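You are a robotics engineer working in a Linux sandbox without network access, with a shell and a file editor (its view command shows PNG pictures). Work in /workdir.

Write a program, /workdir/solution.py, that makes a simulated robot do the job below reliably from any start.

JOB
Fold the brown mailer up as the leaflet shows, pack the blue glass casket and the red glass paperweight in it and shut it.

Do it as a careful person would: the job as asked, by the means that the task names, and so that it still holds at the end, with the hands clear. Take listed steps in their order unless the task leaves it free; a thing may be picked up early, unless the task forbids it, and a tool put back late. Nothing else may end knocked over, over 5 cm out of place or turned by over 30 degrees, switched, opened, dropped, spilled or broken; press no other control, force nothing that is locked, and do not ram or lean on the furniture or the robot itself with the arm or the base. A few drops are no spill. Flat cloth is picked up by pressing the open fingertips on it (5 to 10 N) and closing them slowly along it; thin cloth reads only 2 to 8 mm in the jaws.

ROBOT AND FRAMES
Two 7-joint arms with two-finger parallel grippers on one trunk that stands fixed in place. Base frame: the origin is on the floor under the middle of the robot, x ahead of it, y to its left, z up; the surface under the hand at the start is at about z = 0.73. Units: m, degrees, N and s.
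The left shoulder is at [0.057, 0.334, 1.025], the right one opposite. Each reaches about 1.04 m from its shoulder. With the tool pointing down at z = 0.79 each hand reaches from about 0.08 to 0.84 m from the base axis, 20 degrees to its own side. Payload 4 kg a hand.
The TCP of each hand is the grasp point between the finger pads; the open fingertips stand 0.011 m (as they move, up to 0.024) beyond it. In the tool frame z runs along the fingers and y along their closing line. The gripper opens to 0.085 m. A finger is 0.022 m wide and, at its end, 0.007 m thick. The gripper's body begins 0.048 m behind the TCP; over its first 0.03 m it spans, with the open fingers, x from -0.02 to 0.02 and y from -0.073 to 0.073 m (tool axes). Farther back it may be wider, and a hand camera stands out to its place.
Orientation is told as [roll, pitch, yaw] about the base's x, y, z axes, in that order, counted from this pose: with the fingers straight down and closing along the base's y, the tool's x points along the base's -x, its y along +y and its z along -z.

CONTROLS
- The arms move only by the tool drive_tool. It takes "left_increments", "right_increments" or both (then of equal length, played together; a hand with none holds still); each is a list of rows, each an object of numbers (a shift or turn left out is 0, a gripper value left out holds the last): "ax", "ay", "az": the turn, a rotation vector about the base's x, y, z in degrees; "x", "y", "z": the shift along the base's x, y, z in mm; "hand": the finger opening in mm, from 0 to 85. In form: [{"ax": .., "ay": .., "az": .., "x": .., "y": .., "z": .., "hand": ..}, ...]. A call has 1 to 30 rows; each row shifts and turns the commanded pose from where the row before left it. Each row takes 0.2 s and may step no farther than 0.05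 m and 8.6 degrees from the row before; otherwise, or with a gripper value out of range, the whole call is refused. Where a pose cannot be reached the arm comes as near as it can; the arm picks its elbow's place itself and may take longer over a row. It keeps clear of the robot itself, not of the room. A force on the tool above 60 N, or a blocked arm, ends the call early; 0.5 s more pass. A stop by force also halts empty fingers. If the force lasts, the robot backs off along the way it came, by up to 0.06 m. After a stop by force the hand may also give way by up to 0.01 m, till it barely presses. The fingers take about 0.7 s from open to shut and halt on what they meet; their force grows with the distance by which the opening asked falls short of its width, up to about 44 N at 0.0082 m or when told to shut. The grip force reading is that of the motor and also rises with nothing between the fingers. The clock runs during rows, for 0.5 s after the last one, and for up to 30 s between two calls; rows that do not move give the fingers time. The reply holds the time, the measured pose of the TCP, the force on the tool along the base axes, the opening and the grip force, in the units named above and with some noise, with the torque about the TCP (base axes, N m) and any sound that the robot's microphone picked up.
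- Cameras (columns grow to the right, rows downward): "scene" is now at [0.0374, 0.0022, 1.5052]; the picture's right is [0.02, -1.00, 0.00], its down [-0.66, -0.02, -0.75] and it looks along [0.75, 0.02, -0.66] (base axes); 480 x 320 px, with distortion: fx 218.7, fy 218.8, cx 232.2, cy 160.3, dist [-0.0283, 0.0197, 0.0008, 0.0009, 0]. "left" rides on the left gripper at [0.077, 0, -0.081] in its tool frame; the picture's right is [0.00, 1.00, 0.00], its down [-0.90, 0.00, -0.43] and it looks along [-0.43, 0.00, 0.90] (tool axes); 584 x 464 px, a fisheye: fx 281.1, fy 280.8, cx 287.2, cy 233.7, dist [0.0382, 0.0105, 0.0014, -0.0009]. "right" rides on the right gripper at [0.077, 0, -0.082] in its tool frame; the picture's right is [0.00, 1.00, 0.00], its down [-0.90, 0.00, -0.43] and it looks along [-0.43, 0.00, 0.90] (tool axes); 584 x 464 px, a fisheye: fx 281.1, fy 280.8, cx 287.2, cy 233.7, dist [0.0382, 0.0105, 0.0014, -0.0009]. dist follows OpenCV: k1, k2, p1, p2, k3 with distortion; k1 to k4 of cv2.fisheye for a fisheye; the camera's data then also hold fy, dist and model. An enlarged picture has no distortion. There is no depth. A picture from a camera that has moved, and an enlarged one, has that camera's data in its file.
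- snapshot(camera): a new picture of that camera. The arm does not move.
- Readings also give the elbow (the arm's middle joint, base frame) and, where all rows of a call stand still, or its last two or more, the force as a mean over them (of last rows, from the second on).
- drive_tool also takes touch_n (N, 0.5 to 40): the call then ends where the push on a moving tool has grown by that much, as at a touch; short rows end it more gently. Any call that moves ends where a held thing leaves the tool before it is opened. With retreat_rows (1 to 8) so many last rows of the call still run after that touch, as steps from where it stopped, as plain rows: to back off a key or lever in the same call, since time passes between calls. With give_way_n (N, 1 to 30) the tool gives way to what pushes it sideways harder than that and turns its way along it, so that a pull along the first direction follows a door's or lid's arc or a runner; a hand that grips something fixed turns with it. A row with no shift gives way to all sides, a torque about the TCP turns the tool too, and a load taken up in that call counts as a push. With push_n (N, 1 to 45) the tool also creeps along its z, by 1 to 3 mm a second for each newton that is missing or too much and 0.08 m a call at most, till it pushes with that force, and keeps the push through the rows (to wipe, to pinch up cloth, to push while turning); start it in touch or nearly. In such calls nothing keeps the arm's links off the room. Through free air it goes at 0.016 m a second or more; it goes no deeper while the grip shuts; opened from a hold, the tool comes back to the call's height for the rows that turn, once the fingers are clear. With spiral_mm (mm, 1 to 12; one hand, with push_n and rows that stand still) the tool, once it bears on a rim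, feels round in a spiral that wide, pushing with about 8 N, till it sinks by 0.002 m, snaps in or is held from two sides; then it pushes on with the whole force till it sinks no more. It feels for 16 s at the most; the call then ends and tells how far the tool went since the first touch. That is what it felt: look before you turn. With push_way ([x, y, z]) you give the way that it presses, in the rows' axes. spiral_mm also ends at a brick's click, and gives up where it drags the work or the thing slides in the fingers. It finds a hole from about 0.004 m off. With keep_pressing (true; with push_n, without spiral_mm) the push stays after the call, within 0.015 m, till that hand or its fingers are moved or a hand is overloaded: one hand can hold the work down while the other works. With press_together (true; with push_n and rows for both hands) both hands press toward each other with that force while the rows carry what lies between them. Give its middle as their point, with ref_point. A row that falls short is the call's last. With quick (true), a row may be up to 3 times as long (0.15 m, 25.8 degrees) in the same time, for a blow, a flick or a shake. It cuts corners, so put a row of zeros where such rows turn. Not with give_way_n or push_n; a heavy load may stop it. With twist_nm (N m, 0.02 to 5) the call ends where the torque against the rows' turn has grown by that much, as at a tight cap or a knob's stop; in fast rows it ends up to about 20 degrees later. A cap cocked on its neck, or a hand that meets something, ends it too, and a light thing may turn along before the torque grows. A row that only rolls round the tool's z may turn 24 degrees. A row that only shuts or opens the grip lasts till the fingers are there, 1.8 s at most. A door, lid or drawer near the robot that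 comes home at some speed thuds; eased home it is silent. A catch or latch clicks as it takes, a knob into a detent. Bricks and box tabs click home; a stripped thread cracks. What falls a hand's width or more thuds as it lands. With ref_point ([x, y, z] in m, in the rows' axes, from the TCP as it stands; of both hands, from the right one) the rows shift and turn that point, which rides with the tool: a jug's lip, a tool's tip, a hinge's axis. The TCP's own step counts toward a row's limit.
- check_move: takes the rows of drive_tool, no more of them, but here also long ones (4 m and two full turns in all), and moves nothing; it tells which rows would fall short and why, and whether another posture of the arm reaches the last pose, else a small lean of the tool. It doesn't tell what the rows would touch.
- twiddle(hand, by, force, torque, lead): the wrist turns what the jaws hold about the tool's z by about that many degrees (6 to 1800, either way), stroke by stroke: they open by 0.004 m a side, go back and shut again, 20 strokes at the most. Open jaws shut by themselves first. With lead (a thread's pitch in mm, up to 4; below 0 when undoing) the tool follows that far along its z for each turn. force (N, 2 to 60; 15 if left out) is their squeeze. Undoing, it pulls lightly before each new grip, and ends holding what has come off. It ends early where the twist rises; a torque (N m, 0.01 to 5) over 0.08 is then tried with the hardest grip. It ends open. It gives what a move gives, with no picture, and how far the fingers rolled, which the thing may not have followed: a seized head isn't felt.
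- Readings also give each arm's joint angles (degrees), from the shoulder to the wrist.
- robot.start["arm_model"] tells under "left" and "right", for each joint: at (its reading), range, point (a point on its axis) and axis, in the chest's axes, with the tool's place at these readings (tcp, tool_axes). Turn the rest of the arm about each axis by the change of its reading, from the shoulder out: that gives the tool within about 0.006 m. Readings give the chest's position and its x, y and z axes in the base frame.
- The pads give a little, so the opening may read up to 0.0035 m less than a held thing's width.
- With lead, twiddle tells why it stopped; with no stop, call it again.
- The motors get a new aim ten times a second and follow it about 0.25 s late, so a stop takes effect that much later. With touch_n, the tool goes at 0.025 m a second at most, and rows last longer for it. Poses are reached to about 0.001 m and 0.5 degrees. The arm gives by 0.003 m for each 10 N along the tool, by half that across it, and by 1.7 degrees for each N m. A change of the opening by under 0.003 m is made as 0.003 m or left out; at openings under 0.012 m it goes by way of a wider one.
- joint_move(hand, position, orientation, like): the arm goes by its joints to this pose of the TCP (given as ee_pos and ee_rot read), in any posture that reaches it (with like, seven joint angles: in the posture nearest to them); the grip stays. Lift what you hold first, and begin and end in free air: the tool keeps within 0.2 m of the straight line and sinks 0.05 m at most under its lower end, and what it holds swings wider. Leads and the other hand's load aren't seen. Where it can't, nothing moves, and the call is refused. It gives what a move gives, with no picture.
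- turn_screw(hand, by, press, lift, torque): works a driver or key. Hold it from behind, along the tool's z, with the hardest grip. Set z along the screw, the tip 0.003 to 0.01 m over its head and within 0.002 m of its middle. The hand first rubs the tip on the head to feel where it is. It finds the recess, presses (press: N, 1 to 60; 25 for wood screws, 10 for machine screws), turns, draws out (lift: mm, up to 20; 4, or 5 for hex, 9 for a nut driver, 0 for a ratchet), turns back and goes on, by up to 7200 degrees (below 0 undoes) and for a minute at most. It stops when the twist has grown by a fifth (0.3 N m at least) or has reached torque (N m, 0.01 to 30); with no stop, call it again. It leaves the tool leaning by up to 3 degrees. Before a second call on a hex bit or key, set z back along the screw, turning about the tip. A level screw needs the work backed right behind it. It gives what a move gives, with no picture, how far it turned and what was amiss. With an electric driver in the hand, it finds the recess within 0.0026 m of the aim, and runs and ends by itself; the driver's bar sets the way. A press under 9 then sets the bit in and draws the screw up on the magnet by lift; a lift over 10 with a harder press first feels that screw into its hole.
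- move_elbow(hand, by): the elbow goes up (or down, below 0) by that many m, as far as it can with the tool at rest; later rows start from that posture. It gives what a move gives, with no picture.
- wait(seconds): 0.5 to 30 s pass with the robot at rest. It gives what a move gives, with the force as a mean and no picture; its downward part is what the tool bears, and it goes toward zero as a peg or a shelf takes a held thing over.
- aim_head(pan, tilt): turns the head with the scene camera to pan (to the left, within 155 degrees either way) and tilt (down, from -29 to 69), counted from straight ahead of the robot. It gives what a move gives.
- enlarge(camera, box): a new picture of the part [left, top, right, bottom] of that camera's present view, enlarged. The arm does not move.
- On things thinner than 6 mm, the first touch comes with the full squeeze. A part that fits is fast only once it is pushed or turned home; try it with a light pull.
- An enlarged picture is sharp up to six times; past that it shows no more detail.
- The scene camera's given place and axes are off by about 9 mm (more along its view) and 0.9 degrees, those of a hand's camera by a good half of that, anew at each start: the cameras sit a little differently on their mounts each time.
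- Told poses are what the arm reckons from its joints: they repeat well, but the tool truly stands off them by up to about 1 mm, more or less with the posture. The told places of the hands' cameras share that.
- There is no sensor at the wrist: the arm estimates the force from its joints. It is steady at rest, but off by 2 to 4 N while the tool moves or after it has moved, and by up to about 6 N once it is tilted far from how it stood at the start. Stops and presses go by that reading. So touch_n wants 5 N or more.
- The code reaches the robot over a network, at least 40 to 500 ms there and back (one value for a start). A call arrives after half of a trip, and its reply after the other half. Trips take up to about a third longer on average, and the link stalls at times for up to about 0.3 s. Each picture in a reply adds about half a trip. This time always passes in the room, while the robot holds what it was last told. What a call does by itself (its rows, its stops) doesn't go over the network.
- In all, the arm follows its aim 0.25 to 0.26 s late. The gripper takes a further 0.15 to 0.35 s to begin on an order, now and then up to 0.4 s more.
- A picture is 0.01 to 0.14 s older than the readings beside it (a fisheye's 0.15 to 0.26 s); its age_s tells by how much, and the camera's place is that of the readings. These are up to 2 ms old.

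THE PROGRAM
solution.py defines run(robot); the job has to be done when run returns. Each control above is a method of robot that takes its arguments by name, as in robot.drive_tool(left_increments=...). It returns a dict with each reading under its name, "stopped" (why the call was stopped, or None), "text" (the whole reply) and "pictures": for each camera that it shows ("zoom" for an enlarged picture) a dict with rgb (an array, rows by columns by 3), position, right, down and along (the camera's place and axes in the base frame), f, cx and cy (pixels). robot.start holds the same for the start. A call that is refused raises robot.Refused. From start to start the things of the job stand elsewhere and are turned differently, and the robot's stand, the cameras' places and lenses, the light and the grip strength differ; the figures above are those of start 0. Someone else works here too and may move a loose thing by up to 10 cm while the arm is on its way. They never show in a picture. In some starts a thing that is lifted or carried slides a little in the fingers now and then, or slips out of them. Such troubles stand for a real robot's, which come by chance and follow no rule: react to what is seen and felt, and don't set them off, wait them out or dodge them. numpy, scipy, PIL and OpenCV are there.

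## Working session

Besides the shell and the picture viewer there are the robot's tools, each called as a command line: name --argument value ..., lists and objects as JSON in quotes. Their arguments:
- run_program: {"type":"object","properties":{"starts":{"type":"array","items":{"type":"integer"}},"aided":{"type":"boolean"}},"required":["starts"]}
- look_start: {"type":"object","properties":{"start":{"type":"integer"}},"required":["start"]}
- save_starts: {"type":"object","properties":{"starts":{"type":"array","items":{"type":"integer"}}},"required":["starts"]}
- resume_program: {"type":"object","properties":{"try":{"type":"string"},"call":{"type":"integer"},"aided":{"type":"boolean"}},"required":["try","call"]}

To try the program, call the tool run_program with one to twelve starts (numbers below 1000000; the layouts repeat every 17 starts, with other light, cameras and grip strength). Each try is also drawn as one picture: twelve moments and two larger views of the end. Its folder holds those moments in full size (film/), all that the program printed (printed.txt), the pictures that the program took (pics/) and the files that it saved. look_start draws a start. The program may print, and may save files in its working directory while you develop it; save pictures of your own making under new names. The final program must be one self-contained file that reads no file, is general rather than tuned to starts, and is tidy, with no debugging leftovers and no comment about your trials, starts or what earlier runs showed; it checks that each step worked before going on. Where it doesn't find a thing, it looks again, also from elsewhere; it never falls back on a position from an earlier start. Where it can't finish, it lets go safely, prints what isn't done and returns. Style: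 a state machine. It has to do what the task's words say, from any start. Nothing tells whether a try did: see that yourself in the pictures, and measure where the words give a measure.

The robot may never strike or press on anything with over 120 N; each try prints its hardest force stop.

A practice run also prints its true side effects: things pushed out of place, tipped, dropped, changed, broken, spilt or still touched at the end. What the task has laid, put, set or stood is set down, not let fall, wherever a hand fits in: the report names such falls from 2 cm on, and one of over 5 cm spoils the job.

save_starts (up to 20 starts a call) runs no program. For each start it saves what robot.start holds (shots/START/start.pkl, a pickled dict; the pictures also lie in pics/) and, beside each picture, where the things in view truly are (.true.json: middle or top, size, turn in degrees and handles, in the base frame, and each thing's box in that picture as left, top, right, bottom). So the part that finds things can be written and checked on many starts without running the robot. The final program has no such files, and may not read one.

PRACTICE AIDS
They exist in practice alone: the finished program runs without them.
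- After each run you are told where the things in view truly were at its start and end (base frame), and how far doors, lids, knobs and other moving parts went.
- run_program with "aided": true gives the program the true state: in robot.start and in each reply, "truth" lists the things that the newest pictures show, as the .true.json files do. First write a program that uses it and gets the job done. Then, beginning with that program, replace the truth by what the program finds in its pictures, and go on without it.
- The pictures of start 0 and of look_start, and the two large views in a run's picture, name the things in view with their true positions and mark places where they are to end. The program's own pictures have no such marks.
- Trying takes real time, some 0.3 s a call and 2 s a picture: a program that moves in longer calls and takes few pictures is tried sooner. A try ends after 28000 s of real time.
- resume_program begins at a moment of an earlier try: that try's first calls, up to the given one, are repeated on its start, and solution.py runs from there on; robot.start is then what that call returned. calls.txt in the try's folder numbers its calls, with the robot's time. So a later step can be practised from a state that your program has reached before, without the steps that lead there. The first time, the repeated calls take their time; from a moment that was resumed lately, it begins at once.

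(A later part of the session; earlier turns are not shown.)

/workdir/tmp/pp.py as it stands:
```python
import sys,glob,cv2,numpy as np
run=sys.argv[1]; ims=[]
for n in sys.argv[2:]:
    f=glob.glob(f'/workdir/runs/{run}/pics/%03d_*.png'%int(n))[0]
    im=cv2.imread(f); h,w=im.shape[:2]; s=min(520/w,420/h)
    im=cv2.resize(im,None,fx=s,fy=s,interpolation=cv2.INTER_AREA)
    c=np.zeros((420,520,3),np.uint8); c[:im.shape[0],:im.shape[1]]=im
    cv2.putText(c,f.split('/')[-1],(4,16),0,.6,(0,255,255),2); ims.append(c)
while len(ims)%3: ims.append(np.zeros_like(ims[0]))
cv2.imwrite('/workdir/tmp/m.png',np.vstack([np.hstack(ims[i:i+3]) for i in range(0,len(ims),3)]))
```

View /workdir/tmp/e1.png

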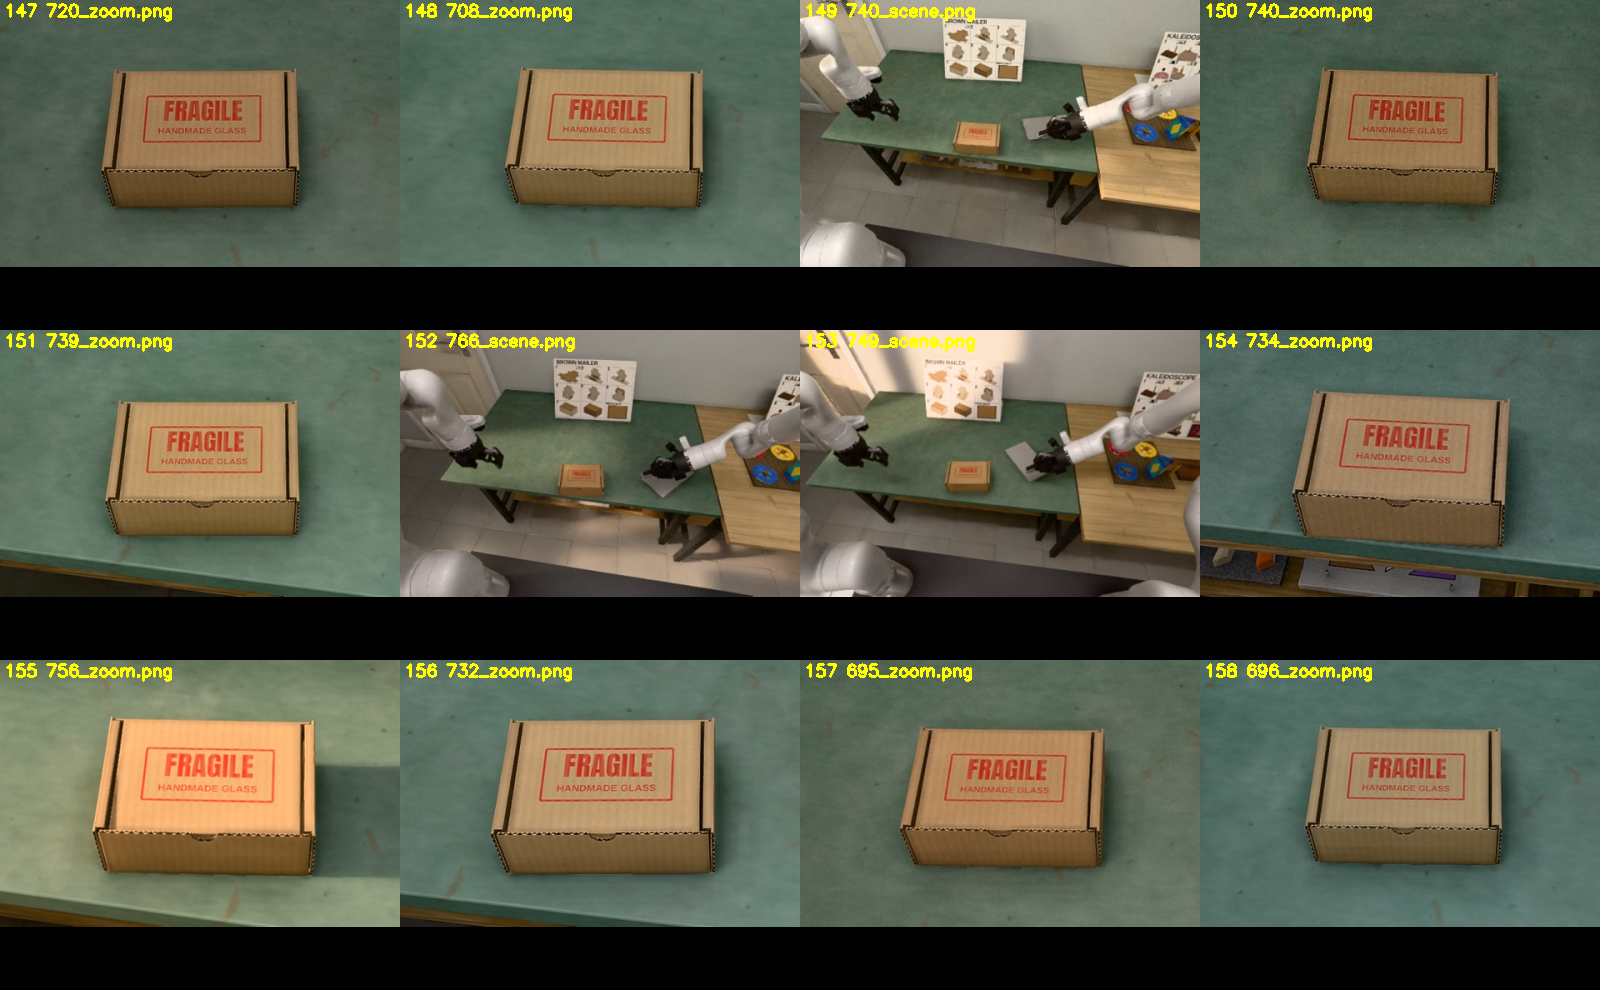

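View /workdir/tmp/e2.png

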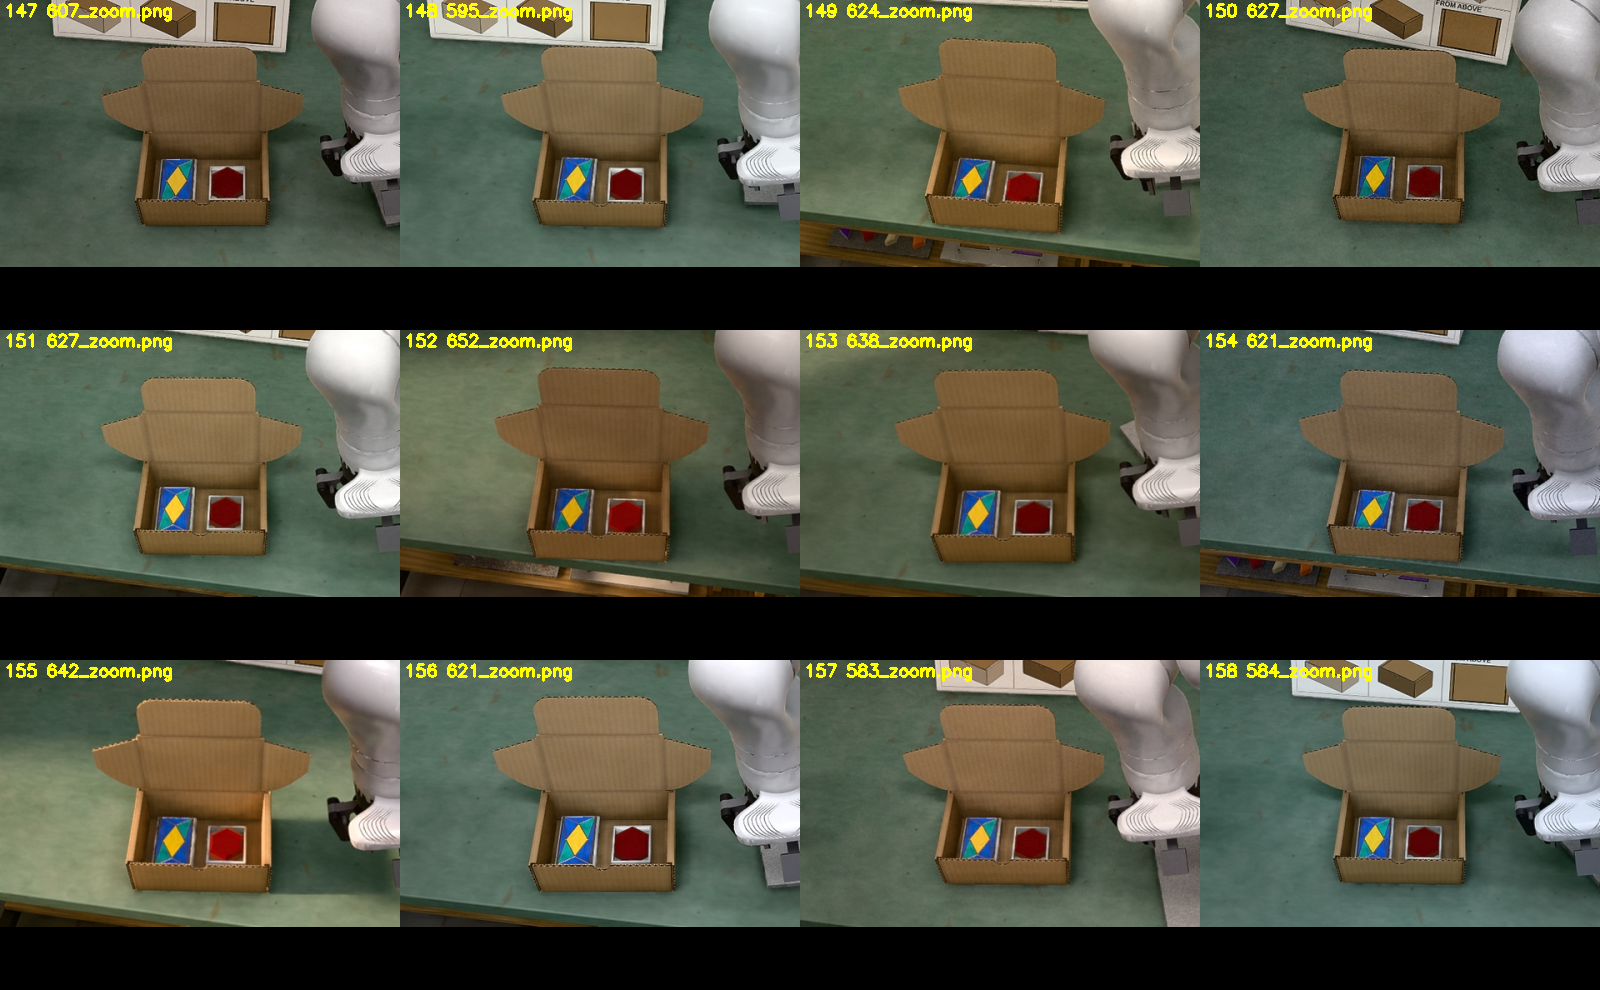

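```bash
cd /workdir; python3 tmp/pp.py 076_start137 598 617 626; cp tmp/m.png tmp/a.png; python3 tmp/pp.py 076_start141 548 568 577; python3 -c "
import cv2,numpy as np
cv2.imwrite('tmp/m.png',np.vstack([cv2.imread('tmp/a.png'),cv2.imread('tmp/m.png')]))"; grep -nEi "trial|earlier|practice|tried|runs? show|start [0-9]|aided" solution.py; sed -n 1,30p solution.py; tail -90 solution.py
```

```text
23:    """A step did not go as it should. It may name an earlier state to go back to."""
"""Fold a flat mailer into a box, pack two glass things in it and shut it.

Lengths are in mm and angles in degrees. The mailer's frame has its origin on the table under the middle
of the base panel, u toward the right side wall, v toward the lid and z up.
"""
import re
from collections import Counter, namedtuple

import cv2
import numpy as np
from scipy.optimize import least_squares
from scipy.spatial.transform import Rotation

TABLE_Z = 730.0
UP, DOWN = np.array([0, 0, 1.0]), np.array([0, 0, -1.0])
LEFT, RIGHT = -1, 1
FRONT, BACK = -1, 1
HAND = {LEFT: "left", RIGHT: "right"}
SUFFIX = {LEFT: "L", RIGHT: "R"}


class Setback(Exception):
    """A step did not go as it should. It may name an earlier state to go back to."""

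    def __init__(self, reason, back_to=None):
        super().__init__(reason)
        self.back_to = back_to


def require(condition, reason, back_to=None):
        """Hold the tuck bent in with one finger and lead the lid down with the other."""
        rig, start = self.rig, astride_lid(lid, self.eyes.angles["tuck"] - 4, 70).moved(0, 8, 0)
        self.approach(LEFT, start.moved(0, 0, 50))
        rig.move(LEFT, [start, astride_lid(lid, 72, 66), astride_lid(lid, 85, 62), astride_lid(lid, 100, 52),
                        astride_lid(lid, 108)], 8)
        rig.move(LEFT, [astride_lid(angle, 112, 44) for angle in range(5, 41, 5) if angle > lid], 5)
        tuck = 122 + 3 * self.repeats
        opening = astride_lid(57, tuck).opening
        rig.move(LEFT, [astride_lid(45, tuck, opening)] * 4, 5)
        blocked = rig.move(LEFT, [astride_lid(angle, tuck, opening) for angle in (50, 55, 60, 64, 67)], 5, touch_n=12)
        require(not blocked, "the tuck does not pass inside the front wall")
        rig.move(LEFT, [astride_lid(70, 113), astride_lid(73, 111)] + [on_lid(73, 8, 48)] * 3, 5)

    def shut_lid(self):
        rig, lid = self.rig, self.eyes.angles.get("lid", 0)
        self.hold_rim(RIGHT)
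        rig.rise(LEFT, 280)
        if lid <= 12:
            self.lead_tuck_in(lid)
        else:
            self.approach(LEFT, on_lid(lid).moved(0, 0, 70))
        rig.move(LEFT, [on_lid(73)] * 3 + [on_lid(angle) for angle in (76, 80, 85, 90, 93, 96)], 5)
        rig.wait(5 + 8 * self.repeats)
        rig.move(LEFT, [on_lid(90).moved(0, 0, 60)], 8)
        self.eyes.angles.update(lid=90, tuck=90)
        self.unhold()

    def check_shut(self):
        require(self.measure_lid() >= 85, "the lid did not stay shut", "stand the lid up")


# ---------------------------------------------------------------- the state machine

State = namedtuple("State", "step check subject tries", defaults=[(), 4])
STATES = {
    "find the mailer": State(Job.survey, Job.check_survey),
    "lay the blank square": State(Job.lay_square, Job.check_square, tries=12),
    "measure the blank": State(Job.measure_blank, Job.check_measured),
    "lift a wing": State(Job.lift_wing, Job.check_wing_up),
    "raise the back wall": State(Job.raise_back, Job.check_back_up),
    "raise the front wall": State(Job.raise_front, Job.check_front_up),
    "set the back wall": State(Job.set_back, Job.check_back_set),
    "flatten the wing": State(Job.flatten_wing, Job.check_wing_flat),
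    "set the front wall": State(Job.set_front, Job.check_front_set),
    "fold the left ears": State(Job.fold_ears, Job.check_ears, (LEFT,)),
    "fold the right ears": State(Job.fold_ears, Job.check_ears, (RIGHT,)),
    "lift the right side": State(Job.lift_side, Job.check_side_up, (RIGHT,)),
    "square the walls": State(Job.square_walls, Job.check_walls, tries=7),
    "crease the right side": State(Job.crease_top, Job.check_crease, (RIGHT,), 6),
    "roll the right side in": State(Job.roll_in, Job.check_side_home, (RIGHT,)),
    "lift the left side": State(Job.lift_side, Job.check_side_up, (LEFT,)),
    "crease the left side": State(Job.crease_top, Job.check_crease, (LEFT,), 6),
    "roll the left side in": State(Job.roll_in, Job.check_side_home, (LEFT,)),
    "draw the box near": State(Job.draw_near, Job.check_near),
    "pack the casket": State(Job.pack, Job.check_packed, (CASKET,), 7),
    "pack the paperweight": State(Job.pack, Job.check_packed, (PAPERWEIGHT,), 7),
    "fold the tuck": State(Job.fold_tuck, Job.check_tuck),
    "fold the right wing": State(Job.fold_wing, Job.check_wing_in, (RIGHT,)),
    "fold the left wing": State(Job.fold_wing, Job.check_wing_in, (LEFT,)),
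    "stand the lid up": State(Job.stand_lid, Job.check_lid_up, tries=6),
    "shut the lid": State(Job.shut_lid, Job.check_shut),
}


def attempt(job, name, action):
    """Do a state's step or its check. Gives the setback, if there was one, once the hands are withdrawn."""
    try:
        action(job, *STATES[name].subject)
        return None
    except Setback as error:
        setback = error
    except (ValueError, IndexError) as error:
        setback = Setback(f"a measurement makes no sense ({error})")
    print(f"{name}: {setback}")
    job.withdraw()
    return setback


def run(robot):
    job, names, entered = Job(robot), list(STATES), Counter()
    following = dict(zip(names, names[1:]))
    name = names[0]
    while name and entered[name] < STATES[name].tries:
        job.repeats = entered[name]
        entered[name] += 1
        attempt(job, name, STATES[name].step)
        setback = attempt(job, name, STATES[name].check)
        name = (setback.back_to or name) if setback else following.get(name)
    job.withdraw()
    print("Not done: " + ", ".join(names[names.index(name):]) if name else "The mailer is folded, packed and shut.")
```

View /workdir/tmp/m.png

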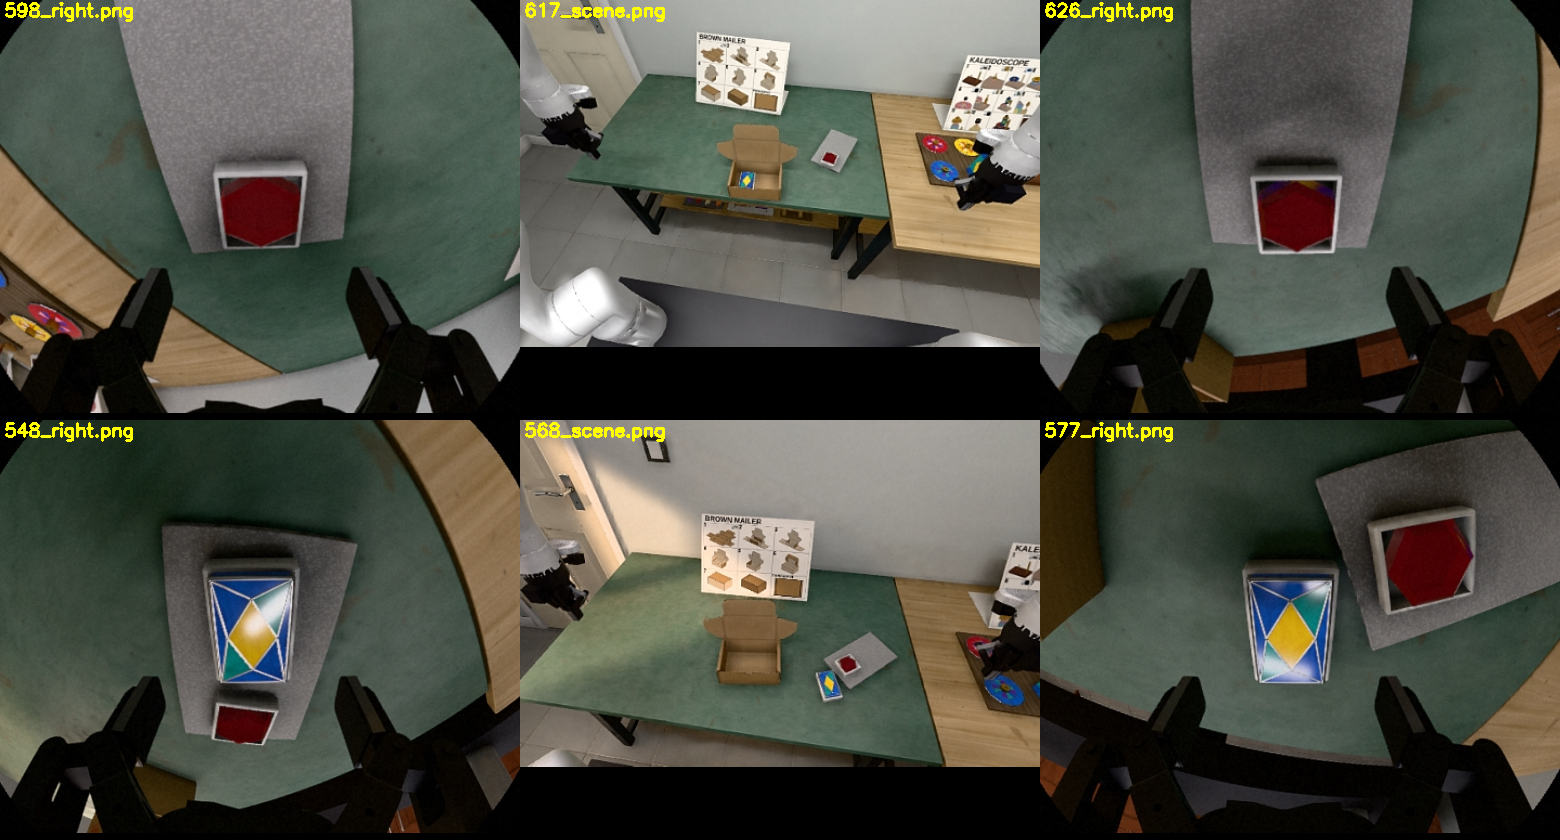

